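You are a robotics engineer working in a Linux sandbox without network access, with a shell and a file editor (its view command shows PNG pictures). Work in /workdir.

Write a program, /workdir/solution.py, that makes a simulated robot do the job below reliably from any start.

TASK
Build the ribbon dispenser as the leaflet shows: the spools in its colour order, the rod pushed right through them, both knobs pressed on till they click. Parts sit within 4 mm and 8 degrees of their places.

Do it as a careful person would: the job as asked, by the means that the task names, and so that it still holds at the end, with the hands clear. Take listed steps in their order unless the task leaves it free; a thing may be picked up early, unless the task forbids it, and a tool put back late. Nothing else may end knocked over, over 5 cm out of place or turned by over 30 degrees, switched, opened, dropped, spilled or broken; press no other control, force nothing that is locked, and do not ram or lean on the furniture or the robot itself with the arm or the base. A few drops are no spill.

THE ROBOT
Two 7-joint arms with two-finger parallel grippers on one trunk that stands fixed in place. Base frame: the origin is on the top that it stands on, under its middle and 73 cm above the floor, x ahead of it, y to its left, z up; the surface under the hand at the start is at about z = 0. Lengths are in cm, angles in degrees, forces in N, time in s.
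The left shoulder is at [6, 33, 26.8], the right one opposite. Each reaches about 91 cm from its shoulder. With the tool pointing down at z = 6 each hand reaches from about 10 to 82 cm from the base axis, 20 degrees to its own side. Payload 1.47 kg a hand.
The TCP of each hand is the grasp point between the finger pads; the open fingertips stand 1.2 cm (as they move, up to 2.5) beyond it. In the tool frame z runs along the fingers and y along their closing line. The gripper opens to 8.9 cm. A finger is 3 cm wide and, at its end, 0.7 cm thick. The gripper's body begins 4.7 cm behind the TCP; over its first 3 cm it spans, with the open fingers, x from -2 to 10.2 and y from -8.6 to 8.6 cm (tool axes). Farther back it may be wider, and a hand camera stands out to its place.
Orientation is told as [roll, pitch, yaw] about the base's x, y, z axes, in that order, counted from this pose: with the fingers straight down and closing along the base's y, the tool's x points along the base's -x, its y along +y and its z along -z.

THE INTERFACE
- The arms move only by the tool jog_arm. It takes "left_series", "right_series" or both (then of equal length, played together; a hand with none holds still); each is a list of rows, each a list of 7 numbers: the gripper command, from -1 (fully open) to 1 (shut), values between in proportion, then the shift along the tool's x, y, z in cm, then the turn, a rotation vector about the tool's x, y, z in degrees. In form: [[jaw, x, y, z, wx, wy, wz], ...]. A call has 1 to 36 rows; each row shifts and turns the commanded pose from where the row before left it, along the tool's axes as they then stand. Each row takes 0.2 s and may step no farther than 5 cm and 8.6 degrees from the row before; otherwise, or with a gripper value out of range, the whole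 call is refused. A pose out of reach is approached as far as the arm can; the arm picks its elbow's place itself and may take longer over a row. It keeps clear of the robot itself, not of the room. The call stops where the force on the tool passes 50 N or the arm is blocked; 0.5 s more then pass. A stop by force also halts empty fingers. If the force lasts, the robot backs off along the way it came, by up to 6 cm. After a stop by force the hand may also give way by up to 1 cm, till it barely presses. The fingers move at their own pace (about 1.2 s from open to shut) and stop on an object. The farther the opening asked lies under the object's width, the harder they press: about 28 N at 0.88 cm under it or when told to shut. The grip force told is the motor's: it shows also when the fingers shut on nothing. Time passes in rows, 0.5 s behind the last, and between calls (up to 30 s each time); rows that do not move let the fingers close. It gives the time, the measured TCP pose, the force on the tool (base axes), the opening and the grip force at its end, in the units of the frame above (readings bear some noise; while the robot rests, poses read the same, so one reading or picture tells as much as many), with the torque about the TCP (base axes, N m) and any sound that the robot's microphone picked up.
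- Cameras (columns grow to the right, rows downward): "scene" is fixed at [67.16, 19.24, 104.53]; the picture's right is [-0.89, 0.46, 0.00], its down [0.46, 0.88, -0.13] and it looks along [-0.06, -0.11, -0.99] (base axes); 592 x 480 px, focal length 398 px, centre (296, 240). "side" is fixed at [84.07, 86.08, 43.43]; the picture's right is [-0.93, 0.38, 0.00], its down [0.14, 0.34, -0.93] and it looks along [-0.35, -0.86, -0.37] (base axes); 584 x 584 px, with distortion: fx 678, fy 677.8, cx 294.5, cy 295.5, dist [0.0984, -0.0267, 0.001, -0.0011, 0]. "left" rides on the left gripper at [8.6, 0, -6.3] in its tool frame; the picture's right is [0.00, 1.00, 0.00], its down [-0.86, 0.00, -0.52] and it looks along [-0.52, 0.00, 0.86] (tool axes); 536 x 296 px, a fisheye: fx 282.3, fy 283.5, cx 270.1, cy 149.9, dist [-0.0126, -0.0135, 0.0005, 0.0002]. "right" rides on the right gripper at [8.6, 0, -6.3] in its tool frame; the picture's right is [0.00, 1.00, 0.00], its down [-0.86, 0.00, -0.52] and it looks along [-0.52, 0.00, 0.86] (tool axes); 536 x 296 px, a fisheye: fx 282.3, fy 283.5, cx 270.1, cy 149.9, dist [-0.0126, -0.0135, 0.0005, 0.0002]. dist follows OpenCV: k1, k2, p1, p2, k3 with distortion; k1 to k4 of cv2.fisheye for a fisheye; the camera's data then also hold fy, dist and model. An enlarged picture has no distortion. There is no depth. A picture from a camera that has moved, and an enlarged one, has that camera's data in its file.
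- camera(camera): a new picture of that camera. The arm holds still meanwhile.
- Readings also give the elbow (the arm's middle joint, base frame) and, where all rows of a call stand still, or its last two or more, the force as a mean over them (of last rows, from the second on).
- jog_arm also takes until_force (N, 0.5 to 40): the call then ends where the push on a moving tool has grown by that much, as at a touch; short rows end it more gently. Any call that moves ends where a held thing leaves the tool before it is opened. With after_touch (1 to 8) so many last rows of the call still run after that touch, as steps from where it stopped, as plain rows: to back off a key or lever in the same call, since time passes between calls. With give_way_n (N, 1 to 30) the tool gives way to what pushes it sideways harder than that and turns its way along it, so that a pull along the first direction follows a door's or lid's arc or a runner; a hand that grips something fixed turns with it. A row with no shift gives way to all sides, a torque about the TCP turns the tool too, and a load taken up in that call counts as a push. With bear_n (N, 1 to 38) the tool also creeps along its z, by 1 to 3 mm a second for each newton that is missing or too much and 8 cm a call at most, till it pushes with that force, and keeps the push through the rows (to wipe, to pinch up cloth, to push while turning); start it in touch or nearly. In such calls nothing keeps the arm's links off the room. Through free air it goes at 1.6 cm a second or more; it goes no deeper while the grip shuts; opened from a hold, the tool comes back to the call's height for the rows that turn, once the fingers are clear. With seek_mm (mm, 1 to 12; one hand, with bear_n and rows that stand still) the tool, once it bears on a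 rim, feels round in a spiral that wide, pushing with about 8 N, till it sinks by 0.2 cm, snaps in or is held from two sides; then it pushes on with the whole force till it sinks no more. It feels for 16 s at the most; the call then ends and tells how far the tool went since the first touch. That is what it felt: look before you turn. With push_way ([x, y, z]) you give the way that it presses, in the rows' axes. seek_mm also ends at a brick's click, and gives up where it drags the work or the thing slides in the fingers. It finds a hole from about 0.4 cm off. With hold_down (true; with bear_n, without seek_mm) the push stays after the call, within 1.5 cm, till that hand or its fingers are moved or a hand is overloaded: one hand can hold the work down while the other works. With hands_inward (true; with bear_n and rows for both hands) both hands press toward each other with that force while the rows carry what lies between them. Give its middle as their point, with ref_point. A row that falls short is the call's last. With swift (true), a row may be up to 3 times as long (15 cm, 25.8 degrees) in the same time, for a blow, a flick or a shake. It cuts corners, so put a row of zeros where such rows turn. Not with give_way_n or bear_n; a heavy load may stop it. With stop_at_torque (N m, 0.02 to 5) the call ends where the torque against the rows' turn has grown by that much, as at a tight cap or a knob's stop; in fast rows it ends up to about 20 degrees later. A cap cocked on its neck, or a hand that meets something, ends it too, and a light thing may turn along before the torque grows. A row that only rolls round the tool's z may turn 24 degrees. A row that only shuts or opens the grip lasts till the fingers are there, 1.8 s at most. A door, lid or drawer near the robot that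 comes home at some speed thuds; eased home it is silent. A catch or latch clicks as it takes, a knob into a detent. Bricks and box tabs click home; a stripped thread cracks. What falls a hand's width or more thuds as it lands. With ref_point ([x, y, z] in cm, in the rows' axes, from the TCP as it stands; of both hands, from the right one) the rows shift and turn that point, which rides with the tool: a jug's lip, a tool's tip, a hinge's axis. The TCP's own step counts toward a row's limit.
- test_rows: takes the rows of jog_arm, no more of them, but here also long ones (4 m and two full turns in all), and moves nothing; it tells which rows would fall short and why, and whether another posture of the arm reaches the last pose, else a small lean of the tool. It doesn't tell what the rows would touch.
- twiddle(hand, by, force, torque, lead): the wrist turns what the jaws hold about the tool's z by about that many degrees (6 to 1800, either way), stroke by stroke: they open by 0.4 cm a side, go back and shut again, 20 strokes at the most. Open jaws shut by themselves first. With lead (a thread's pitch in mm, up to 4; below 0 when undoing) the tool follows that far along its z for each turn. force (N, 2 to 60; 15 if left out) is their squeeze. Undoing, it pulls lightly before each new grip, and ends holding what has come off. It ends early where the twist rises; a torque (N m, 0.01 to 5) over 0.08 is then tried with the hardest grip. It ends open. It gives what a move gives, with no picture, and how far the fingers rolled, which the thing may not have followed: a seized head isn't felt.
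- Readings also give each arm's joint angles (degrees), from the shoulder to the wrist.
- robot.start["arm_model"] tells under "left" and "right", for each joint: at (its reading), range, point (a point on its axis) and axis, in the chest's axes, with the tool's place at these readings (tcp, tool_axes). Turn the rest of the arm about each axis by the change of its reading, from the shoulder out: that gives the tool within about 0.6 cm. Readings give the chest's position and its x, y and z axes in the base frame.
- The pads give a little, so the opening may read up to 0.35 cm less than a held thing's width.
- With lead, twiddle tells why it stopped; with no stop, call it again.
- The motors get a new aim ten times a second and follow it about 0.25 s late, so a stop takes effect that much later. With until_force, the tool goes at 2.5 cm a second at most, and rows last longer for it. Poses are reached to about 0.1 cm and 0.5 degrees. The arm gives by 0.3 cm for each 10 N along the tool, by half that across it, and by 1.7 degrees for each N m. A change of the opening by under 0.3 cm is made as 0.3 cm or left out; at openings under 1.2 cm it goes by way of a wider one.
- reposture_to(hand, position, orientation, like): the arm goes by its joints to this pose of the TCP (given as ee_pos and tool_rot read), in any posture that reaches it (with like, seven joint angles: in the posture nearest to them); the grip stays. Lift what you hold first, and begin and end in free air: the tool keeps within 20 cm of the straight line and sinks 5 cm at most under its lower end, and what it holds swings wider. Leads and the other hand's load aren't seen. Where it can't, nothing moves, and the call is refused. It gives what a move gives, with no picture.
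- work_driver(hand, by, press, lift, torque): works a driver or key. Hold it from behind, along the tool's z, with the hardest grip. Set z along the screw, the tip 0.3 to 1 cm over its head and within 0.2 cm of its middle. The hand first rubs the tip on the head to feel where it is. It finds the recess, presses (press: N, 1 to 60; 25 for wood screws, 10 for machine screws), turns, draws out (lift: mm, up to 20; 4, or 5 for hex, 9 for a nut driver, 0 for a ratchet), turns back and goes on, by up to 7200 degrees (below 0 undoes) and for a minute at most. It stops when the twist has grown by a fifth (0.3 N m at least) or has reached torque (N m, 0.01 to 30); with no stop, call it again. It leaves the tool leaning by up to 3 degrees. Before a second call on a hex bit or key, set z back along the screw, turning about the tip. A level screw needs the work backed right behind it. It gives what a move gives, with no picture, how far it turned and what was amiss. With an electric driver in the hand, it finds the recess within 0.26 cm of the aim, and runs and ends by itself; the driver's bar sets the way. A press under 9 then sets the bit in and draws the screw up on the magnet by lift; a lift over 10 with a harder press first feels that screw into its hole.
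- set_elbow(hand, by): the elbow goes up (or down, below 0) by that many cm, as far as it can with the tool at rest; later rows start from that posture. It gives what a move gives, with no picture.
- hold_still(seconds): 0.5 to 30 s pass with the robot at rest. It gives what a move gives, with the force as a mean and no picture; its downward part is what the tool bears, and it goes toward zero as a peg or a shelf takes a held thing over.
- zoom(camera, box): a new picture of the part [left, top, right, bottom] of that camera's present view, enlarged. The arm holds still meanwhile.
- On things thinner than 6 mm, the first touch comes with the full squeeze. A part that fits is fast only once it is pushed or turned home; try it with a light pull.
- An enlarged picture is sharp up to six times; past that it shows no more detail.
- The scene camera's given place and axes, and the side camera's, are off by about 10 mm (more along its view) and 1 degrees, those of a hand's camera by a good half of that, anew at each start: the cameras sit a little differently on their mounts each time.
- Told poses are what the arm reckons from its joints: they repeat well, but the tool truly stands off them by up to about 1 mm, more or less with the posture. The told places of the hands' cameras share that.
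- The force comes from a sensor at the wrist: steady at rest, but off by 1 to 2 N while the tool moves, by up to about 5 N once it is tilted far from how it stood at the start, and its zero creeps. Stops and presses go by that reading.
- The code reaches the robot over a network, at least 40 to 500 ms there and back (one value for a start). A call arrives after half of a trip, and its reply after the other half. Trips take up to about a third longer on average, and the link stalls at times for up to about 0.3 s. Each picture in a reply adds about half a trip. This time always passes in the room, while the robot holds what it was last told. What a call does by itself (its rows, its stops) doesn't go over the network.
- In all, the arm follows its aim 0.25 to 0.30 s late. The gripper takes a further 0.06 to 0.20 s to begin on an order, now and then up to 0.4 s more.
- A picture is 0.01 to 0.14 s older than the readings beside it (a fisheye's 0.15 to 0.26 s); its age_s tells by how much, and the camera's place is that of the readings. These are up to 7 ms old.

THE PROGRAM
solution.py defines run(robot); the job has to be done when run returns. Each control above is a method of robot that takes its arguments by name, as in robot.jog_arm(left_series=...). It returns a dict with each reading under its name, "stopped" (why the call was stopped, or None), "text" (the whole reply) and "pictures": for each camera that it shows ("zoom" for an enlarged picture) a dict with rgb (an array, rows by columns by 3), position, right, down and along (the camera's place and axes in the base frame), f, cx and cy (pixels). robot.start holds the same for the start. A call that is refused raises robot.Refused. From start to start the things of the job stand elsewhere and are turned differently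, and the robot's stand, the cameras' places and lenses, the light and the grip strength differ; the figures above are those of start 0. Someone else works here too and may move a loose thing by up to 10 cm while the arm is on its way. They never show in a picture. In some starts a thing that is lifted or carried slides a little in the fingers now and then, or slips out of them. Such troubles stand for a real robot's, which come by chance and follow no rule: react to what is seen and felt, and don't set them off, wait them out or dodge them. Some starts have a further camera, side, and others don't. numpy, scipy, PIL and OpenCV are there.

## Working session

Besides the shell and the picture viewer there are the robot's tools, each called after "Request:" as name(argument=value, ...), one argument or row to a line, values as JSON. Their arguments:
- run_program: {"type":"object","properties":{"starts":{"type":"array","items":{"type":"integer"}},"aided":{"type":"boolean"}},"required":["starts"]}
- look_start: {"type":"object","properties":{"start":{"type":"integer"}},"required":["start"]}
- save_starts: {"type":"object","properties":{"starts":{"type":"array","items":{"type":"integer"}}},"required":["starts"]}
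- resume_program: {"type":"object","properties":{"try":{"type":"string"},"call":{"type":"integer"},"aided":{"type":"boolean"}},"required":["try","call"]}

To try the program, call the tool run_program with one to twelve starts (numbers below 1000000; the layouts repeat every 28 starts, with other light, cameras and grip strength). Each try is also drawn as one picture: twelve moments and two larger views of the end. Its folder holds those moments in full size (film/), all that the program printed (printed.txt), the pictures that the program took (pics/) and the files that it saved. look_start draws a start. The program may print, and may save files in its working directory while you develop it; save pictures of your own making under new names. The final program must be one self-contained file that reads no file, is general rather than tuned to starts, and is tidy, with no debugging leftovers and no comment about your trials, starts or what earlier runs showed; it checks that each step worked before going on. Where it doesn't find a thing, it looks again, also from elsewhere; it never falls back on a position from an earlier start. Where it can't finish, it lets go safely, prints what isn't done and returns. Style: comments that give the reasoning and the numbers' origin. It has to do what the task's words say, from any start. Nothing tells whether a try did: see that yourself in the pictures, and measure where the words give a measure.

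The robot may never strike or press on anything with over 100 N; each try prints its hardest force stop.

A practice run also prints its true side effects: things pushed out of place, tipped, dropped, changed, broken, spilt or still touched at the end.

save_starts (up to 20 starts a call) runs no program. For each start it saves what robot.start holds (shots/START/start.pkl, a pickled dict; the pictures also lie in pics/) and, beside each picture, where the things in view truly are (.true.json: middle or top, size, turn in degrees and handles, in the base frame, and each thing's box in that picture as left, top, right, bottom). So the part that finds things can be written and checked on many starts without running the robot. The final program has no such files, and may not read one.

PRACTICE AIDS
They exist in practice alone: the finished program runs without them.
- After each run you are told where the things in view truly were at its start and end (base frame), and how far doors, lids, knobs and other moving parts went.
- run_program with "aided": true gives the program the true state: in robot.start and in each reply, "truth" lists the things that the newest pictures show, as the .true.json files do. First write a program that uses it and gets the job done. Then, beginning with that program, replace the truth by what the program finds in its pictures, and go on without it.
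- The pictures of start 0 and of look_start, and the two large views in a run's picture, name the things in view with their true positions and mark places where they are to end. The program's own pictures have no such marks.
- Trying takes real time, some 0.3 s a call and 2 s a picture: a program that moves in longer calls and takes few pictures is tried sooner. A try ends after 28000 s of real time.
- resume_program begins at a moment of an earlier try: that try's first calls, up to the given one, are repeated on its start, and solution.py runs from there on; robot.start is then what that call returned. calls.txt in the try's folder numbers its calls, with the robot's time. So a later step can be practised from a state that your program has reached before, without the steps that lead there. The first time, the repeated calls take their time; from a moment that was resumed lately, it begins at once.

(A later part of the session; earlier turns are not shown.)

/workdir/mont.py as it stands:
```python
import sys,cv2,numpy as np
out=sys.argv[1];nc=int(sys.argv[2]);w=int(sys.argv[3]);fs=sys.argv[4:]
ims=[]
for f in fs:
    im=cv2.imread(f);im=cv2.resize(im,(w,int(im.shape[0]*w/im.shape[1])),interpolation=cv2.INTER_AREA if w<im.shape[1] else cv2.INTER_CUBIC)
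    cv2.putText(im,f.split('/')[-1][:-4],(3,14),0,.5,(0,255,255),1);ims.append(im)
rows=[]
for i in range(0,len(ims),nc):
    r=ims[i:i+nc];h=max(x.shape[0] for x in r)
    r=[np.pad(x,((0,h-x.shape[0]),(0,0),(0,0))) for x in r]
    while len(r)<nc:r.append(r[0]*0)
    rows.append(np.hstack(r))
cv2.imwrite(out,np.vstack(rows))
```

Request:
run_program(
  starts=[1,3,5,6,7,8,9,10,11,15],
  aided=true,
)

```text
start 1: the program ran to its end; ended at 612 s after 288 calls; force stops 0; side effects: rb rod is still touched; picture: runs/014_start1/film.png
truly, at the start (base frame, cm): dispenser end plate middle [44.0, -32.0, 4.7], turned 90.0 degrees; dispenser end plate middle [44.0, -26.0, 4.7], turned 90.0 degrees; red ribbon spool middle [57.2, -24.8, 4.0], turned 90.0 degrees; orange ribbon spool middle [57.3, 25.0, 4.0], turned 90.0 degrees; yellow ribbon spool middle [57.2, -33.2, 4.0], turned 90.0 degrees; green ribbon spool middle [57.3, 16.6, 4.0], turned 90.0 degrees; teal ribbon spool middle [57.2, -20.6, 4.0], turned 90.0 degrees; blue ribbon spool middle [57.3, 33.4, 4.0], turned 90.0 degrees; purple ribbon spool middle [57.2, -37.4, 4.0], turned 90.0 degrees; pink ribbon spool middle [57.3, 29.2, 4.0], turned 90.0 degrees; white ribbon spool middle [57.2, -29.0, 4.0], turned 90.0 degrees; black ribbon spool middle [57.3, 20.8, 4.0], turned 90.0 degrees; dispenser rod middle [53.9, -2.1, 3.1], turned 90.0 degrees; ribbon guide bar middle [60.0, -2.0, 1.6], turned 90.0 degrees; push-on knob middle [48.0, 20.0, 2.0], turned 90.0 degrees; push-on knob middle [48.0, 27.0, 2.0], turned 90.0 degrees
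truly, at the end (base frame, cm): dispenser end plate middle [41.1, -14.9, 4.9], turned 90.0 degrees; dispenser end plate middle [41.0, 10.4, 5.0], turned 90.0 degrees; red ribbon spool middle [41.1, -12.7, 4.8], turned 90.0 degrees; orange ribbon spool middle [41.0, -10.3, 4.8], turned 90.0 degrees; yellow ribbon spool middle [40.9, -8.0, 4.8], turned 90.0 degrees; green ribbon spool middle [41.0, -5.6, 4.8], turned 90.0 degrees; teal ribbon spool middle [40.9, -3.3, 4.8], turned 90.0 degrees; blue ribbon spool middle [40.9, -1.0, 4.8], turned 90.0 degrees; purple ribbon spool middle [41.0, 1.5, 4.8], turned 90.0 degrees; pink ribbon spool middle [40.9, 3.8, 4.8], turned 90.0 degrees; white ribbon spool middle [40.9, 6.1, 4.8], turned 90.0 degrees; black ribbon spool middle [40.9, 8.6, 4.8], turned 90.0 degrees; dispenser rod middle [41.1, 4.4, 16.1], turned 90.0 degrees; ribbon guide bar middle [60.0, -2.0, 1.6], turned 90.0 degrees; push-on knob middle [48.0, 20.0, 2.0], turned 90.0 degrees; push-on knob middle [48.0, 27.0, 2.0], turned 90.0 degrees
rod rod stuck

start 3: the program ran to its end; ended at 708 s after 347 calls; force stops 0; side effects: none; picture: runs/014_start3/film.png
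truly, at the start (base frame, cm): dispenser end plate middle [75.0, -41.0, 4.7], turned 135.0 degrees; dispenser end plate middle [70.7, -36.7, 4.7], turned 135.0 degrees; red ribbon spool middle [79.2, -26.5, 4.0], turned 135.0 degrees; orange ribbon spool middle [44.0, 8.7, 4.0], turned 135.0 degrees; yellow ribbon spool middle [85.2, -32.5, 4.0], turned 135.0 degrees; green ribbon spool middle [50.0, 2.7, 4.0], turned 135.0 degrees; teal ribbon spool middle [76.3, -23.5, 4.0], turned 135.0 degrees; blue ribbon spool middle [38.1, 14.6, 4.0], turned 135.0 degrees; purple ribbon spool middle [88.2, -35.4, 4.0], turned 135.0 degrees; pink ribbon spool middle [41.0, 11.7, 4.0], turned 135.0 degrees; white ribbon spool middle [82.2, -29.5, 4.0], turned 135.0 degrees; black ribbon spool middle [47.0, 5.7, 4.0], turned 135.0 degrees; dispenser rod middle [60.8, -12.8, 3.1], turned 135.0 degrees; ribbon guide bar middle [65.1, -8.5, 1.6], turned 135.0 degrees; push-on knob middle [41.0, -1.4, 2.0], turned 135.0 degrees; push-on knob middle [36.1, 3.5, 2.0], turned 135.0 degrees
truly, at the end (base frame, cm): dispenser end plate middle [75.0, -41.0, 4.7], turned 135.0 degrees; dispenser end plate middle [42.8, -12.8, 4.9], turned 135.0 degrees; red ribbon spool middle [59.3, -29.4, 4.8], turned 135.0 degrees; orange ribbon spool middle [57.5, -27.8, 4.8], turned 136.0 degrees; yellow ribbon spool middle [85.2, -32.5, 4.0], turned 135.0 degrees; green ribbon spool middle [54.2, -24.4, 4.8], turned 136.0 degrees; teal ribbon spool middle [52.7, -22.6, 4.8], turned 135.0 degrees; blue ribbon spool middle [50.8, -21.1, 4.8], turned 136.0 degrees; purple ribbon spool middle [88.2, -35.4, 4.0], turned 135.0 degrees; pink ribbon spool middle [47.5, -17.8, 4.8], turned 135.0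 degrees; white ribbon spool middle [82.2, -29.5, 4.0], turned 135.0 degrees; black ribbon spool middle [44.1, -14.5, 4.8], turned 135.0 degrees; dispenser rod middle [51.5, -21.6, 4.5], turned 135.0 degrees; ribbon guide bar middle [55.5, -18.2, 4.1], turned 135.0 degrees; push-on knob middle [41.0, -1.4, 2.0], turned 135.0 degrees; push-on knob middle [48.0, -10.8, 5.5], turned 137.0 degrees
yellow no grasp for the yellow
purple no grasp for the purple
white no grasp for the white
plate no grasp for the plate
knob no grasp for the knob

start 5: the program ran to its end; ended at 749 s after 399 calls; force stops 0; side effects: none; picture: runs/014_start5/film.png
truly, at the start (base frame, cm): dispenser end plate middle [44.0, -22.0, 4.7], turned 90.0 degrees; dispenser end plate middle [44.0, -16.0, 4.7], turned 90.0 degrees; red ribbon spool middle [57.2, -14.8, 4.0], turned 90.0 degrees; orange ribbon spool middle [57.3, 35.0, 4.0], turned 90.0 degrees; yellow ribbon spool middle [57.2, -23.2, 4.0], turned 90.0 degrees; green ribbon spool middle [57.3, 26.6, 4.0], turned 90.0 degrees; teal ribbon spool middle [57.3, -10.6, 4.0], turned 90.0 degrees; blue ribbon spool middle [57.3, 43.4, 4.0], turned 90.0 degrees; purple ribbon spool middle [57.2, -27.4, 4.0], turned 90.0 degrees; pink ribbon spool middle [57.3, 39.2, 4.0], turned 90.0 degrees; white ribbon spool middle [57.2, -19.0, 4.0], turned 90.0 degrees; black ribbon spool middle [57.3, 30.8, 4.0], turned 90.0 degrees; dispenser rod middle [53.9, 7.9, 3.1], turned 90.0 degrees; ribbon guide bar middle [60.0, 8.0, 1.6], turned 90.0 degrees; push-on knob middle [48.0, 30.0, 2.0], turned 90.0 degrees; push-on knob middle [48.0, 37.0, 2.0], turned 90.0 degrees
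truly, at the end (base frame, cm): dispenser end plate middle [41.1, -4.8, 4.9], turned 90.0 degrees; dispenser end plate middle [41.0, 20.8, 4.9], turned 90.0 degrees; red ribbon spool middle [41.0, -2.6, 4.8], turned 90.0 degrees; orange ribbon spool middle [41.0, -0.2, 4.8], turned 90.0 degrees; yellow ribbon spool middle [40.9, 2.1, 4.8], turned 90.0 degrees; green ribbon spool middle [40.9, 4.5, 4.8], turned 90.0 degrees; teal ribbon spool middle [40.9, 6.8, 4.8], turned 90.0 degrees; blue ribbon spool middle [40.9, 9.2, 4.8], turned 90.0 degrees; purple ribbon spool middle [41.0, 11.5, 4.8], turned 90.0 degrees; pink ribbon spool middle [40.8, 13.9, 4.8], turned 90.0 degrees; white ribbon spool middle [41.1, 16.2, 4.8], turned 90.0 degrees; black ribbon spool middle [40.8, 18.6, 4.8], turned 90.0 degrees; dispenser rod middle [41.1, 8.3, 4.6], turned 90.0 degrees; ribbon guide bar middle [46.3, 8.1, 4.1], turned 90.0 degrees; push-on knob middle [46.3, -2.5, 5.5], turned 62.0 degrees; push-on knob middle [50.4, 18.8, 2.0], turned 101.0 degrees
rod the rod isn't where it was
knob the knob isn't where it was

start 6: the program ran to its end; ended at 668 s after 358 calls; force stops 0; side effects: none; picture: runs/014_start6/film.png
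truly, at the start (base frame, cm): dispenser end plate middle [44.0, -32.0, 4.7], turned 90.0 degrees; dispenser end plate middle [44.0, -26.0, 4.7], turned 90.0 degrees; red ribbon spool middle [57.2, -24.8, 4.0], turned 90.0 degrees; orange ribbon spool middle [57.3, 25.0, 4.0], turned 90.0 degrees; yellow ribbon spool middle [57.2, -33.2, 4.0], turned 90.0 degrees; green ribbon spool middle [57.3, 16.6, 4.0], turned 90.0 degrees; teal ribbon spool middle [57.2, -20.6, 4.0], turned 90.0 degrees; blue ribbon spool middle [57.3, 33.4, 4.0], turned 90.0 degrees; purple ribbon spool middle [57.2, -37.4, 4.0], turned 90.0 degrees; pink ribbon spool middle [57.3, 29.2, 4.0], turned 90.0 degrees; white ribbon spool middle [57.2, -29.0, 4.0], turned 90.0 degrees; black ribbon spool middle [57.3, 20.8, 4.0], turned 90.0 degrees; dispenser rod middle [53.9, -2.1, 3.1], turned 90.0 degrees; ribbon guide bar middle [60.0, -2.0, 1.6], turned 90.0 degrees; push-on knob middle [48.0, 20.0, 2.0], turned 90.0 degrees; push-on knob middle [48.0, 27.0, 2.0], turned 90.0 degrees
truly, at the end (base frame, cm): dispenser end plate middle [41.1, -14.9, 4.9], turned 90.0 degrees; dispenser end plate middle [41.1, 10.7, 4.9], turned 90.0 degrees; red ribbon spool middle [40.9, -12.7, 4.8], turned 90.0 degrees; orange ribbon spool middle [41.0, -10.3, 4.8], turned 90.0 degrees; yellow ribbon spool middle [40.9, -8.0, 4.8], turned 90.0 degrees; green ribbon spool middle [41.0, -5.6, 4.8], turned 90.0 degrees; teal ribbon spool middle [41.1, -3.3, 4.8], turned 90.0 degrees; blue ribbon spool middle [41.1, -0.9, 4.8], turned 90.0 degrees; purple ribbon spool middle [41.1, 1.4, 4.8], turned 90.0 degrees; pink ribbon spool middle [41.1, 3.8, 4.8], turned 90.0 degrees; white ribbon spool middle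 [41.1, 6.2, 4.8], turned 90.0 degrees; black ribbon spool middle [41.1, 8.5, 4.8], turned 90.0 degrees; dispenser rod middle [41.0, -1.7, 4.6], turned 90.0 degrees; ribbon guide bar middle [60.0, -2.0, 1.6], turned 90.0 degrees; push-on knob middle [46.3, -12.6, 5.5], turned 62.0 degrees; push-on knob middle [46.3, 8.4, 5.5], turned 60.0 degrees
rod the rod isn't where it was
bar no grasp for the bar

start 7: the program ran to its end; ended at 617 s after 302 calls; force stops 0; side effects: rb rod is still touched; picture: runs/014_start7/film.png
truly, at the start (base frame, cm): dispenser end plate middle [44.0, -32.0, 4.7], turned 90.0 degrees; dispenser end plate middle [44.0, -26.0, 4.7], turned 90.0 degrees; red ribbon spool middle [57.2, -24.8, 4.0], turned 90.0 degrees; orange ribbon spool middle [57.3, 25.0, 4.0], turned 90.0 degrees; yellow ribbon spool middle [57.2, -33.2, 4.0], turned 90.0 degrees; green ribbon spool middle [57.3, 16.6, 4.0], turned 90.0 degrees; teal ribbon spool middle [57.2, -20.6, 4.0], turned 90.0 degrees; blue ribbon spool middle [57.3, 33.4, 4.0], turned 90.0 degrees; purple ribbon spool middle [57.2, -37.4, 4.0], turned 90.0 degrees; pink ribbon spool middle [57.3, 29.2, 4.0], turned 90.0 degrees; white ribbon spool middle [57.2, -29.0, 4.0], turned 90.0 degrees; black ribbon spool middle [57.3, 20.8, 4.0], turned 90.0 degrees; dispenser rod middle [53.9, -2.1, 3.1], turned 90.0 degrees; ribbon guide bar middle [60.0, -2.0, 1.6], turned 90.0 degrees; push-on knob middle [48.0, 20.0, 2.0], turned 90.0 degrees; push-on knob middle [48.0, 27.0, 2.0], turned 90.0 degrees
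truly, at the end (base frame, cm): dispenser end plate middle [41.1, -15.0, 4.9], turned 90.0 degrees; dispenser end plate middle [41.1, 10.6, 4.9], turned 90.0 degrees; red ribbon spool middle [40.9, -12.8, 4.8], turned 90.0 degrees; orange ribbon spool middle [40.9, -10.5, 4.8], turned 90.0 degrees; yellow ribbon spool middle [41.0, -8.1, 4.8], turned 90.0 degrees; green ribbon spool middle [40.9, -5.8, 4.8], turned 90.0 degrees; teal ribbon spool middle [40.9, -3.4, 4.8], turned 90.0 degrees; blue ribbon spool middle [41.0, -1.1, 4.8], turned 90.0 degrees; purple ribbon spool middle [40.9, 1.3, 4.8], turned 90.0 degrees; pink ribbon spool middle [40.9, 3.7, 4.8], turned 90.0 degrees; white ribbon spool middle [41.0, 6.1, 4.8], turned 90.0 degrees; black ribbon spool middle [46.4, 16.3, 2.0], turned 14.0 degrees; dispenser rod middle [40.9, 27.4, 3.9], turned 90.0 degrees; ribbon guide bar middle [60.0, -2.1, 1.6], turned 90.0 degrees; push-on knob middle [48.0, 19.9, 2.0], turned 90.0 degrees; push-on knob middle [48.0, 26.9, 2.0], turned 90.0 degrees
black the left arm fell short: stopped in row 13 (left hand): the held thing left the tool; the commanded pose is now the measured one
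rod rod stuck

start 8: the program ran to its end; ended at 623 s after 320 calls; force stops 0; side effects: rb rod is still touched; picture: runs/014_start8/film.png
truly, at the start (base frame, cm): dispenser end plate middle [44.0, -32.0, 4.7], turned 90.0 degrees; dispenser end plate middle [44.0, -26.0, 4.7], turned 90.0 degrees; red ribbon spool middle [57.2, -24.8, 4.0], turned 90.0 degrees; orange ribbon spool middle [57.3, 25.0, 4.0], turned 90.0 degrees; yellow ribbon spool middle [57.2, -33.2, 4.0], turned 90.0 degrees; green ribbon spool middle [57.3, 16.6, 4.0], turned 90.0 degrees; teal ribbon spool middle [57.2, -20.6, 4.0], turned 90.0 degrees; blue ribbon spool middle [57.3, 33.4, 4.0], turned 90.0 degrees; purple ribbon spool middle [57.2, -37.4, 4.0], turned 90.0 degrees; pink ribbon spool middle [57.3, 29.2, 4.0], turned 90.0 degrees; white ribbon spool middle [57.2, -29.0, 4.0], turned 90.0 degrees; black ribbon spool middle [57.3, 20.8, 4.0], turned 90.0 degrees; dispenser rod middle [53.9, -2.1, 3.1], turned 90.0 degrees; ribbon guide bar middle [60.0, -2.0, 1.6], turned 90.0 degrees; push-on knob middle [48.0, 20.0, 2.0], turned 90.0 degrees; push-on knob middle [48.0, 27.0, 2.0], turned 90.0 degrees
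truly, at the end (base frame, cm): dispenser end plate middle [41.1, -15.0, 4.9], turned 90.0 degrees; dispenser end plate middle [41.1, 10.5, 4.9], turned 90.0 degrees; red ribbon spool middle [41.0, -12.8, 4.8], turned 90.0 degrees; orange ribbon spool middle [41.0, -10.5, 4.8], turned 90.0 degrees; yellow ribbon spool middle [40.9, -8.1, 4.8], turned 90.0 degrees; green ribbon spool middle [40.9, -5.6, 4.8], turned 90.0 degrees; teal ribbon spool middle [40.9, -3.4, 4.8], turned 90.0 degrees; blue ribbon spool middle [41.0, -1.0, 4.8], turned 90.0 degrees; purple ribbon spool middle [40.9, 1.3, 4.8], turned 90.0 degrees; pink ribbon spool middle [41.0, 3.8, 4.8], turned 90.0 degrees; white ribbon spool middle [41.0, 6.1, 4.8], turned 90.0 degrees; black ribbon spool middle [40.8, 8.4, 4.8], turned 90.0 degrees; dispenser rod middle [41.2, 26.0, 4.4], turned 90.0 degrees; ribbon guide bar middle [60.0, -2.1, 1.6], turned 90.0 degrees; push-on knob middle [48.0, 19.9, 2.0], turned 90.0 degrees; push-on knob middle [48.0, 26.9, 2.0], turned 90.0 degrees
rod rod stuck

start 9: the program ran to its end; ended at 618 s after 325 calls; force stops 0; side effects: rb rod is still touched; picture: runs/014_start9/film.png
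truly, at the start (base frame, cm): dispenser end plate middle [44.0, -32.0, 4.7], turned 90.0 degrees; dispenser end plate middle [44.0, -26.0, 4.7], turned 90.0 degrees; red ribbon spool middle [57.2, -24.8, 4.0], turned 90.0 degrees; orange ribbon spool middle [57.3, 25.0, 4.0], turned 90.0 degrees; yellow ribbon spool middle [57.2, -33.2, 4.0], turned 90.0 degrees; green ribbon spool middle [57.3, 16.6, 4.0], turned 90.0 degrees; teal ribbon spool middle [57.2, -20.6, 4.0], turned 90.0 degrees; blue ribbon spool middle [57.3, 33.4, 4.0], turned 90.0 degrees; purple ribbon spool middle [57.2, -37.4, 4.0], turned 90.0 degrees; pink ribbon spool middle [57.3, 29.2, 4.0], turned 90.0 degrees; white ribbon spool middle [57.2, -29.0, 4.0], turned 90.0 degrees; black ribbon spool middle [57.3, 20.8, 4.0], turned 90.0 degrees; dispenser rod middle [53.9, -2.1, 3.1], turned 90.0 degrees; ribbon guide bar middle [60.0, -2.0, 1.6], turned 90.0 degrees; push-on knob middle [48.0, 20.0, 2.0], turned 90.0 degrees; push-on knob middle [48.0, 27.0, 2.0], turned 90.0 degrees
truly, at the end (base frame, cm): dispenser end plate middle [41.1, -14.9, 4.9], turned 90.0 degrees; dispenser end plate middle [41.1, 10.5, 4.9], turned 90.0 degrees; red ribbon spool middle [41.0, -12.7, 4.8], turned 90.0 degrees; orange ribbon spool middle [40.9, -10.4, 4.8], turned 90.0 degrees; yellow ribbon spool middle [41.1, -8.0, 4.8], turned 90.0 degrees; green ribbon spool middle [41.0, -5.6, 4.8], turned 90.0 degrees; teal ribbon spool middle [41.2, -3.3, 4.8], turned 90.0 degrees; blue ribbon spool middle [40.8, -0.9, 4.8], turned 90.0 degrees; purple ribbon spool middle [40.9, 1.4, 4.8], turned 90.0 degrees; pink ribbon spool middle [40.8, 3.8, 4.8], turned 90.0 degrees; white ribbon spool middle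 [40.9, 6.1, 4.8], turned 90.0 degrees; black ribbon spool middle [40.9, 8.5, 4.8], turned 90.0 degrees; dispenser rod middle [40.8, 3.4, 13.0], turned 90.0 degrees; ribbon guide bar middle [60.0, -2.0, 1.6], turned 90.0 degrees; push-on knob middle [48.0, 20.0, 2.0], turned 90.0 degrees; push-on knob middle [48.0, 27.0, 2.0], turned 90.0 degrees
rod rod stuck

start 10: the program ran to its end; ended at 537 s after 278 calls; force stops 0; side effects: rb rod is still touched; picture: runs/014_start10/film.png
truly, at the start (base frame, cm): dispenser end plate middle [75.0, -41.0, 4.7], turned 135.0 degrees; dispenser end plate middle [70.7, -36.7, 4.7], turned 135.0 degrees; red ribbon spool middle [79.2, -26.5, 4.0], turned 135.0 degrees; orange ribbon spool middle [44.0, 8.7, 4.0], turned 135.0 degrees; yellow ribbon spool middle [85.2, -32.5, 4.0], turned 135.0 degrees; green ribbon spool middle [50.0, 2.7, 4.0], turned 135.0 degrees; teal ribbon spool middle [76.3, -23.5, 4.0], turned 135.0 degrees; blue ribbon spool middle [38.1, 14.6, 4.0], turned 135.0 degrees; purple ribbon spool middle [88.2, -35.4, 4.0], turned 135.0 degrees; pink ribbon spool middle [41.0, 11.7, 4.0], turned 135.0 degrees; white ribbon spool middle [82.2, -29.5, 4.0], turned 135.0 degrees; black ribbon spool middle [47.0, 5.7, 4.0], turned 135.0 degrees; dispenser rod middle [60.8, -12.8, 3.1], turned 135.0 degrees; ribbon guide bar middle [65.1, -8.5, 1.6], turned 135.0 degrees; push-on knob middle [41.0, -1.4, 2.0], turned 135.0 degrees; push-on knob middle [36.1, 3.5, 2.0], turned 135.0 degrees
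truly, at the end (base frame, cm): dispenser end plate middle [61.0, -31.0, 5.0], turned 135.0 degrees; dispenser end plate middle [42.9, -12.9, 5.3], turned 135.0 degrees; red ribbon spool middle [59.5, -29.3, 4.8], turned 135.0 degrees; orange ribbon spool middle [57.8, -27.7, 4.8], turned 135.0 degrees; yellow ribbon spool middle [85.2, -32.5, 4.0], turned 135.0 degrees; green ribbon spool middle [54.4, -24.4, 4.8], turned 135.0 degrees; teal ribbon spool middle [52.8, -22.7, 4.8], turned 135.0 degrees; blue ribbon spool middle [51.1, -21.0, 4.8], turned 135.0 degrees; purple ribbon spool middle [88.2, -35.4, 4.0], turned 135.0 degrees; pink ribbon spool middle [47.8, -17.7, 4.8], turned 135.0 degrees; white ribbon spool middle [82.3, -29.5, 4.0], turned 135.0 degrees; black ribbon spool middle [44.5, -14.4, 4.9], turned 135.0 degrees; dispenser rod middle [51.6, -21.6, 5.2], turned 135.0 degrees; ribbon guide bar middle [65.1, -8.5, 1.6], turned 135.0 degrees; push-on knob middle [41.0, -1.4, 2.0], turned 135.0 degrees; push-on knob middle [36.1, 3.5, 2.0], turned 135.0 degrees
yellow no grasp for the yellow
purple no grasp for the purple
white no grasp for the white
rod rod stuck

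start 11: the program ran to its end; ended at 597 s after 313 calls; force stops 0; side effects: rb rod is still touched; picture: runs/014_start11/film.png
truly, at the start (base frame, cm): dispenser end plate middle [44.0, -32.0, 4.7], turned 90.0 degrees; dispenser end plate middle [44.0, -26.0, 4.7], turned 90.0 degrees; red ribbon spool middle [57.3, -24.8, 4.0], turned 90.0 degrees; orange ribbon spool middle [57.3, 25.0, 4.0], turned 90.0 degrees; yellow ribbon spool middle [57.3, -33.2, 4.0], turned 90.0 degrees; green ribbon spool middle [57.3, 16.6, 4.0], turned 90.0 degrees; teal ribbon spool middle [57.3, -20.6, 4.0], turned 90.0 degrees; blue ribbon spool middle [57.3, 33.4, 4.0], turned 90.0 degrees; purple ribbon spool middle [57.3, -37.4, 4.0], turned 90.0 degrees; pink ribbon spool middle [57.3, 29.2, 4.0], turned 90.0 degrees; white ribbon spool middle [57.3, -29.0, 4.0], turned 90.0 degrees; black ribbon spool middle [57.3, 20.8, 4.0], turned 90.0 degrees; dispenser rod middle [53.9, -2.0, 3.1], turned 90.0 degrees; ribbon guide bar middle [60.0, -2.0, 1.6], turned 90.0 degrees; push-on knob middle [48.0, 20.0, 2.0], turned 90.0 degrees; push-on knob middle [48.0, 27.0, 2.0], turned 90.0 degrees
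truly, at the end (base frame, cm): dispenser end plate middle [41.1, -14.9, 4.9], turned 90.0 degrees; dispenser end plate middle [41.0, 10.6, 4.9], turned 90.0 degrees; red ribbon spool middle [40.9, -12.7, 4.8], turned 90.0 degrees; orange ribbon spool middle [41.1, -10.3, 4.8], turned 90.0 degrees; yellow ribbon spool middle [41.0, -8.1, 4.8], turned 90.0 degrees; green ribbon spool middle [40.9, -5.6, 4.8], turned 90.0 degrees; teal ribbon spool middle [40.8, -3.4, 4.8], turned 90.0 degrees; blue ribbon spool middle [40.8, -0.9, 4.8], turned 90.0 degrees; purple ribbon spool middle [41.1, 1.4, 4.8], turned 90.0 degrees; pink ribbon spool middle [40.9, 3.8, 4.8], turned 90.0 degrees; white ribbon spool middle [40.9, 6.2, 4.8], turned 90.0 degrees; black ribbon spool middle [40.9, 8.6, 4.8], turned 90.0 degrees; dispenser rod middle [40.9, 26.1, 4.1], turned 90.0 degrees; ribbon guide bar middle [60.0, -2.0, 1.6], turned 90.0 degrees; push-on knob middle [48.0, 20.0, 2.0], turned 90.0 degrees; push-on knob middle [48.0, 27.0, 2.0], turned 90.0 degrees
rod rod stuck

start 15: the program ran to its end; ended at 549 s after 305 calls; force stops 0; side effects: rb rod is still touched; picture: runs/014_start15/film.png
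truly, at the start (base frame, cm): dispenser end plate middle [44.0, -42.0, 4.7], turned 90.0 degrees; dispenser end plate middle [44.0, -36.0, 4.7], turned 90.0 degrees; red ribbon spool middle [57.2, -34.8, 4.0], turned 90.0 degrees; orange ribbon spool middle [57.3, 15.0, 4.0], turned 90.0 degrees; yellow ribbon spool middle [57.2, -43.2, 4.0], turned 90.0 degrees; green ribbon spool middle [57.3, 6.6, 4.0], turned 90.0 degrees; teal ribbon spool middle [57.2, -30.6, 4.0], turned 90.0 degrees; blue ribbon spool middle [57.3, 23.4, 4.0], turned 90.0 degrees; purple ribbon spool middle [57.2, -47.4, 4.0], turned 90.0 degrees; pink ribbon spool middle [57.3, 19.2, 4.0], turned 90.0 degrees; white ribbon spool middle [57.2, -39.0, 4.0], turned 90.0 degrees; black ribbon spool middle [57.3, 10.8, 4.0], turned 90.0 degrees; dispenser rod middle [53.9, -12.1, 3.1], turned 90.0 degrees; ribbon guide bar middle [60.0, -12.0, 1.6], turned 90.0 degrees; push-on knob middle [48.0, 10.0, 2.0], turned 90.0 degrees; push-on knob middle [48.0, 17.0, 2.0], turned 90.0 degrees
truly, at the end (base frame, cm): dispenser end plate middle [44.0, -42.3, 4.7], turned 90.0 degrees; dispenser end plate middle [41.0, 0.3, 4.9], turned 90.0 degrees; red ribbon spool middle [40.9, -22.9, 4.8], turned 90.0 degrees; orange ribbon spool middle [41.0, -20.7, 4.8], turned 90.0 degrees; yellow ribbon spool middle [40.9, -18.3, 4.8], turned 90.0 degrees; green ribbon spool middle [40.9, -15.9, 4.8], turned 90.0 degrees; teal ribbon spool middle [40.9, -13.6, 4.8], turned 90.0 degrees; blue ribbon spool middle [41.1, -11.2, 4.8], turned 90.0 degrees; purple ribbon spool middle [41.0, -8.9, 4.8], turned 90.0 degrees; pink ribbon spool middle [40.9, -6.5, 4.8], turned 90.0 degrees; white ribbon spool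 middle [41.0, -4.1, 4.8], turned 90.0 degrees; black ribbon spool middle [41.1, -1.8, 4.8], turned 90.0 degrees; dispenser rod middle [41.1, 15.8, 4.3], turned 90.0 degrees; ribbon guide bar middle [60.0, -12.3, 1.6], turned 90.0 degrees; push-on knob middle [48.0, 9.7, 2.0], turned 90.0 degrees; push-on knob middle [48.0, 16.7, 2.0], turned 90.0 degrees
plate the plate isn't where it was
rod rod stuck
```

```bash
cd /workdir; for d in runs/014*; do echo $d; grep -E "MISHAP|   #|Error" $d/log.txt | cut -c1-200 | head -8; done
```

```text
runs/014_start1
MISHAP rod stuck 287
runs/014_start10
MISHAP no grasp for the yellow 80
MISHAP no grasp for the purple 142
MISHAP no grasp for the white 164
MISHAP rod stuck 277
runs/014_start11
MISHAP rod stuck 312
runs/014_start15
MISHAP the plate isn't where it was 237
MISHAP rod stuck 304
runs/014_start3
MISHAP no grasp for the yellow 79
   #106 jog_arm the right upper arm leant on something, up to 5 N
   #107 jog_arm the right upper arm leant on something, up to 6 N
   #108 jog_arm the right upper arm leant on something, up to 14 N
MISHAP no grasp for the purple 133
MISHAP no grasp for the white 153
MISHAP no grasp for the plate 175
MISHAP no grasp for the knob 309
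runs/014_start5
MISHAP the rod isn't where it was 294
   #356 jog_arm heard: snap
MISHAP the knob isn't where it was 391
runs/014_start6
MISHAP the rod isn't where it was 297
MISHAP no grasp for the bar 302
   #323 jog_arm heard: snap
   #349 jog_arm heard: snap
runs/014_start7
   #222 jog_arm stopped in row 13 (left hand): the held thing left the tool; the commanded pose is now the measured one
MISHAP the left arm fell short: stopped in row 13 (left hand): the held thing left the tool; the commanded pose is now the measured one 222
MISHAP rod stuck 301
runs/014_start8
MISHAP rod stuck 319
runs/014_start9
MISHAP rod stuck 324
```

```bash
cd /workdir
for s in 1 7 8 9 10 11 15 5; do echo "--- $s"; sed -n '/== rod/,/== bar/p' runs/014_start$s/log.txt | grep -E "^ (load|rod|push)|measure" | cut -c1-130 | head -12; done
```

```text
--- 1
measure rod (0.74, ([54.  , 10.76,  3.08]), ([ 0.1 ,  0.21, -0.02,  0.02, -0.  ,  0.34]))
 load 0.61 [ -0.1   -0.01  -0.06   0.01 -15.12  -0.04] 1.76 [-0.4  0.4 -1.2]
 load 0.47 [ 0.04  0.02 -0.02 -0.01  0.02  0.05] 1.76 [-0.6  0.8 -0.7]
 rod 0.32 [-0.11  1.46  0.03] [-0.17  1.46  0.09]
 push False [-0.06 -0.03 -0.16  0.34  0.84  0.21] [0.4 6.1 2.5]
 push True [-1.03  0.02 -0.4   0.02  0.64 -0.08] [-0.3  3.6  1.1]
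--- 7
measure rod (0.81, ([53.97, 10.71,  3.08]), ([ 0.07,  0.16, -0.02, -0.  , -0.  ,  0.33]))
 load 0.81 [ 0.13  0.   -0.15  0.    2.69 -0.06] 1.77 [-0.3  0.2 -0.3]
 load 0.77 [ 0.04 -0.01 -0.01 -0.    0.51  0.01] 1.77 [-0.1 -0.1 -0.2]
 rod 0.58 [0.04 1.45 0.19] [0.03 1.47 0.08]
 load 0.76 [ 0.03  0.   -0.04  0.   -0.09  0.05] 1.77 [-0.2  0.  -0.4]
 rod 0.55 [ 0.    1.44 -0.21] [-0.01  1.46 -0.51]
 load 0.76 [ 0.02 -0.01 -0.01  0.    0.08  0.02] 1.77 [-0.1 -0.1 -0.1]
 rod 0.56 [-0.04  1.49 -0.09] [-0.04  1.48  0.04]
 load 0.77 [ 0.    0.   -0.01 -0.   -0.19 -0.01] 1.77 [-0.3  0.1 -0.4]
 rod 0.59 [-0.04  1.48  0.02] [-0.04  1.49  0.03]
 push True [-26.96   0.1    1.08   0.11   0.08   0.06] [-0.4 -0.1 -0.2]
 push True [-29.12   0.11   1.2    0.11  -0.02   0.06] [-0.2  0.4 -0.2]
--- 8
measure rod (0.8, ([53.92, 10.77,  3.01]), ([ 0.02,  0.22, -0.09,  0.01, -0.  , -0.41]))
 load 0.64 [-0.1   0.01  0.05  0.   -0.31 -0.03] 1.76 [-0.8 -0.5 -0.6]
 load 0.69 [ 0.09 -0.01 -0.09  0.    1.79 -0.13] 1.76 [-0.8 -0.5 -0.5]
 rod 0.57 [0.11 1.45 1.02] [0.13 1.45 0.9 ]
 load 0.68 [-0.05  0.01  0.07  0.    0.5   0.09] 1.76 [-0.7 -0.7 -0.7]
 rod 0.68 [-0.07  1.5   0.08] [-0.07  1.5   0.03]
 load 0.67 [-0.03  0.    0.04  0.    0.18  0.02] 1.76 [-0.9 -0.6 -0.8]
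 rod 0.65 [-0.05  1.46  0.08] [-0.06  1.48  0.02]
 load 0.67 [ 0.02 -0.   -0.02  0.    0.08  0.05] 1.76 [-0.8 -0.6 -0.9]
 rod 0.6 [-0.05  1.45  0.07] [-0.06  1.45  0.1 ]
 push True [-25.77  -0.07   0.87  -0.12  -0.42  -0.42] [-0.7  0.2 -0.7]
 push True [-28.06  -0.06   0.96  -0.12  -0.32  -0.42] [-0.7  0.6 -0.7]
--- 9
measure rod (0.76, ([53.95, 10.73,  3.04]), ([ 0.05,  0.18, -0.06,  0.01, -0.  ,  0.76]))
 load 0.78 [-0.15  0.01  0.1   0.   -0.66  0.07] 1.76 [-0.4 -0.5 -0.6]
 load 0.72 [-0.02 -0.01  0.01  0.   -1.18 -0.07] 1.76 [-0.5 -0.4 -0.5]
 rod 0.55 [ 0.02  1.49 -0.67] [ 0.04  1.49 -0.62]
 load 0.72 [ 0.   -0.01 -0.02 -0.   -1.12 -0.01] 1.76 [-0.5 -0.7 -0.5]
 rod 0.45 [ 0.1   1.41 -0.75] [ 0.1   1.4  -0.56]
 load 0.7 [ 0.05 -0.01 -0.07 -0.   -1.52  0.02] 1.76 [-0.5 -0.2 -0.5]
 rod 0.4 [-0.17  1.37 -0.8 ] [-0.18  1.37 -0.82]
 load 0.72 [-0.    0.   -0.06  0.   -0.77 -0.02] 1.76 [-0.5 -0.5 -0.7]
 rod 0.42 [ 0.04  1.41 -0.46] [ 0.05  1.41 -0.65]
 push True [-25.06   0.21  -2.25   0.08   0.11   0.07] [-0.6 -0.2 -0.7]
 push True [-3.21  0.11 -0.92  0.08  0.31  0.07] [0.2 1.2 2.6]
--- 10
measure rod (0.79, ([51.83, -3.73,  3.04]), ([ 0.07,  0.1 , -0.06, -0.01,  0.  ,  0.48]))
 load 0.74 [ 0.21 -0.03 -0.18 -0.    2.15  0.08] 1.75 [ 0.1 -0.2 -0.9]
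 load 0.68 [-0.   -0.02 -0.02 -0.   -0.49  0.03] 1.75 [ 0.1 -0.1 -0.8]
 rod 0.47 [ 0.11  1.5  -0.23] [ 0.1   1.49 -0.2 ]
 load 0.7 [ 0.02 -0.01 -0.03 -0.    0.15 -0.01] 1.75 [ 0.3 -0.1 -0.8]
 rod 0.65 [0.11 1.45 0.28] [0.12 1.45 0.23]
 load 0.69 [ 0.03 -0.   -0.03 -0.    0.05 -0.01] 1.75 [ 0.5  0.  -0.6]
 rod 0.68 [0.1  1.44 0.24] [0.1  1.43 0.22]
 load 0.69 [ 0.02  0.   -0.01  0.    0.54 -0.  ] 1.75 [ 0.1 -0.3 -0.7]
 rod 0.5 [-0.02  1.49  0.66] [-0.01  1.48  0.6 ]
 push True [-25.33  -0.05   1.07  -0.31   0.01  -0.2 ] [ 0.   0.2 -0.6]
 push False [ 0.12 -0.21 -0.76 -0.31 -0.09 -0.21] [ 0.1  0.3 -1.1]
--- 11
measure rod (0.77, ([53.91, 10.78,  3.04]), ([ 0.01,  0.13, -0.06,  0.02, -0.  , -0.07]))
 load 0.77 [ 0.06 -0.05 -0.05 -0.    0.91 -0.11] 1.76 [ 0.3  0.1 -0.3]
 load 0.8 [ 0.06  0.02 -0.08 -0.    1.68 -0.12] 1.76 [ 0.5  0.3 -0.4]
 rod 0.46 [-0.13  1.47  0.97] [-0.11  1.47  1.04]
 load 0.8 [ 0.04  0.02 -0.08  0.   -0.63 -0.01] 1.76 [ 0.4  0.1 -0.5]
 rod 0.55 [-0.    1.45 -0.25] [ 0.    1.44 -0.3 ]
 load 0.8 [ 0.05  0.   -0.06  0.   -0.1   0.02] 1.76 [ 0.1 -0.1 -0.6]
 rod 0.73 [0.01 1.38 0.03] [0.01 1.37 0.13]
 load 0.79 [ 0.01  0.   -0.03 -0.   -0.31 -0.01] 1.76 [ 0.1 -0.1 -0.6]
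 rod 0.69 [-0.02  1.48 -0.18] [-0.02  1.45  0.03]
 push True [-25.5    0.02   0.92  -0.3   -0.29   0.  ] [ 0.7  2.  -0.4]
 push True [-27.8    0.08   1.01  -0.3   -0.29  -0.1 ] [ 0.7  2.  -0.5]
--- 15
measure rod (0.78, ([53.99,  0.8 ,  3.02]), ([ 0.09,  0.25, -0.08,  0.01, -0.  ,  0.31]))
 load 0.8 [ 0.2   0.02 -0.2   0.    2.16  0.11] 1.76 [ 0.5  0.  -0.8]
 load 0.73 [ 0.08 -0.   -0.08  0.   -0.15  0.08] 1.76 [ 0.4 -0.2 -0.7]
 rod 0.58 [-0.06  1.37 -0.08] [-0.09  1.36  0.03]
 load 0.71 [ 0.04 -0.   -0.06  0.   -0.25  0.05] 1.76 [ 0.5 -0.1 -0.6]
 rod 0.53 [ 0.04  1.42 -0.11] [0.03 1.4  0.02]
 load 0.72 [-0.02 -0.    0.01 -0.   -0.03 -0.02] 1.76 [ 0.6  0.1 -0.7]
 rod 0.59 [-0.01  1.47 -0.08] [-0.02  1.44  0.09]
 load 0.71 [ 0.   -0.   -0.02 -0.   -0.31 -0.01] 1.76 [ 0.5  0.1 -0.4]
 rod 0.53 [ 0.01  1.48 -0.25] [ 0.02  1.48 -0.31]
 push True [-25.36  -0.11   0.83   0.1    0.05  -0.04] [ 0.2  0.1 -0.5]
 push True [-27.46  -0.17   0.85   0.19   0.15  -0.14] [ 0.2  1.6 -0.1]
--- 5
measure rod (0.78, ([53.93, 20.75,  3.05]), ([ 0.03,  0.2 , -0.05,  0.  , -0.  , -0.28]))
 load 0.7 [ 0.03 -0.01 -0.06 -0.   -0.43 -0.08] 1.77 [-0.5  1.2 -1. ]
 load 0.73 [ 0.09 -0.03 -0.05 -0.    0.79 -0.18] 1.77 [-0.4  1.2 -0.8]
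 rod 0.8 [0.07 1.39 0.44] [0.09 1.39 0.28]
 push False [0.22 0.11 0.02 0.1  0.33 0.03] [-0.2  0.9 -1.2]
 push True [-0.11  0.13  0.02  0.1   0.13 -0.07] [-0.4  1.3 -0.6]
measure rod None
```

```bash
cd /workdir && f() { ls runs/014_start$1/pics/*zoom*.png | tail -$2 | head -$3; }; python3 mont.py v/m.png 4 330 $(f 1 4 4) $(f 11 10 4) $(f 9 10 4)
```

```text
(no output)
```

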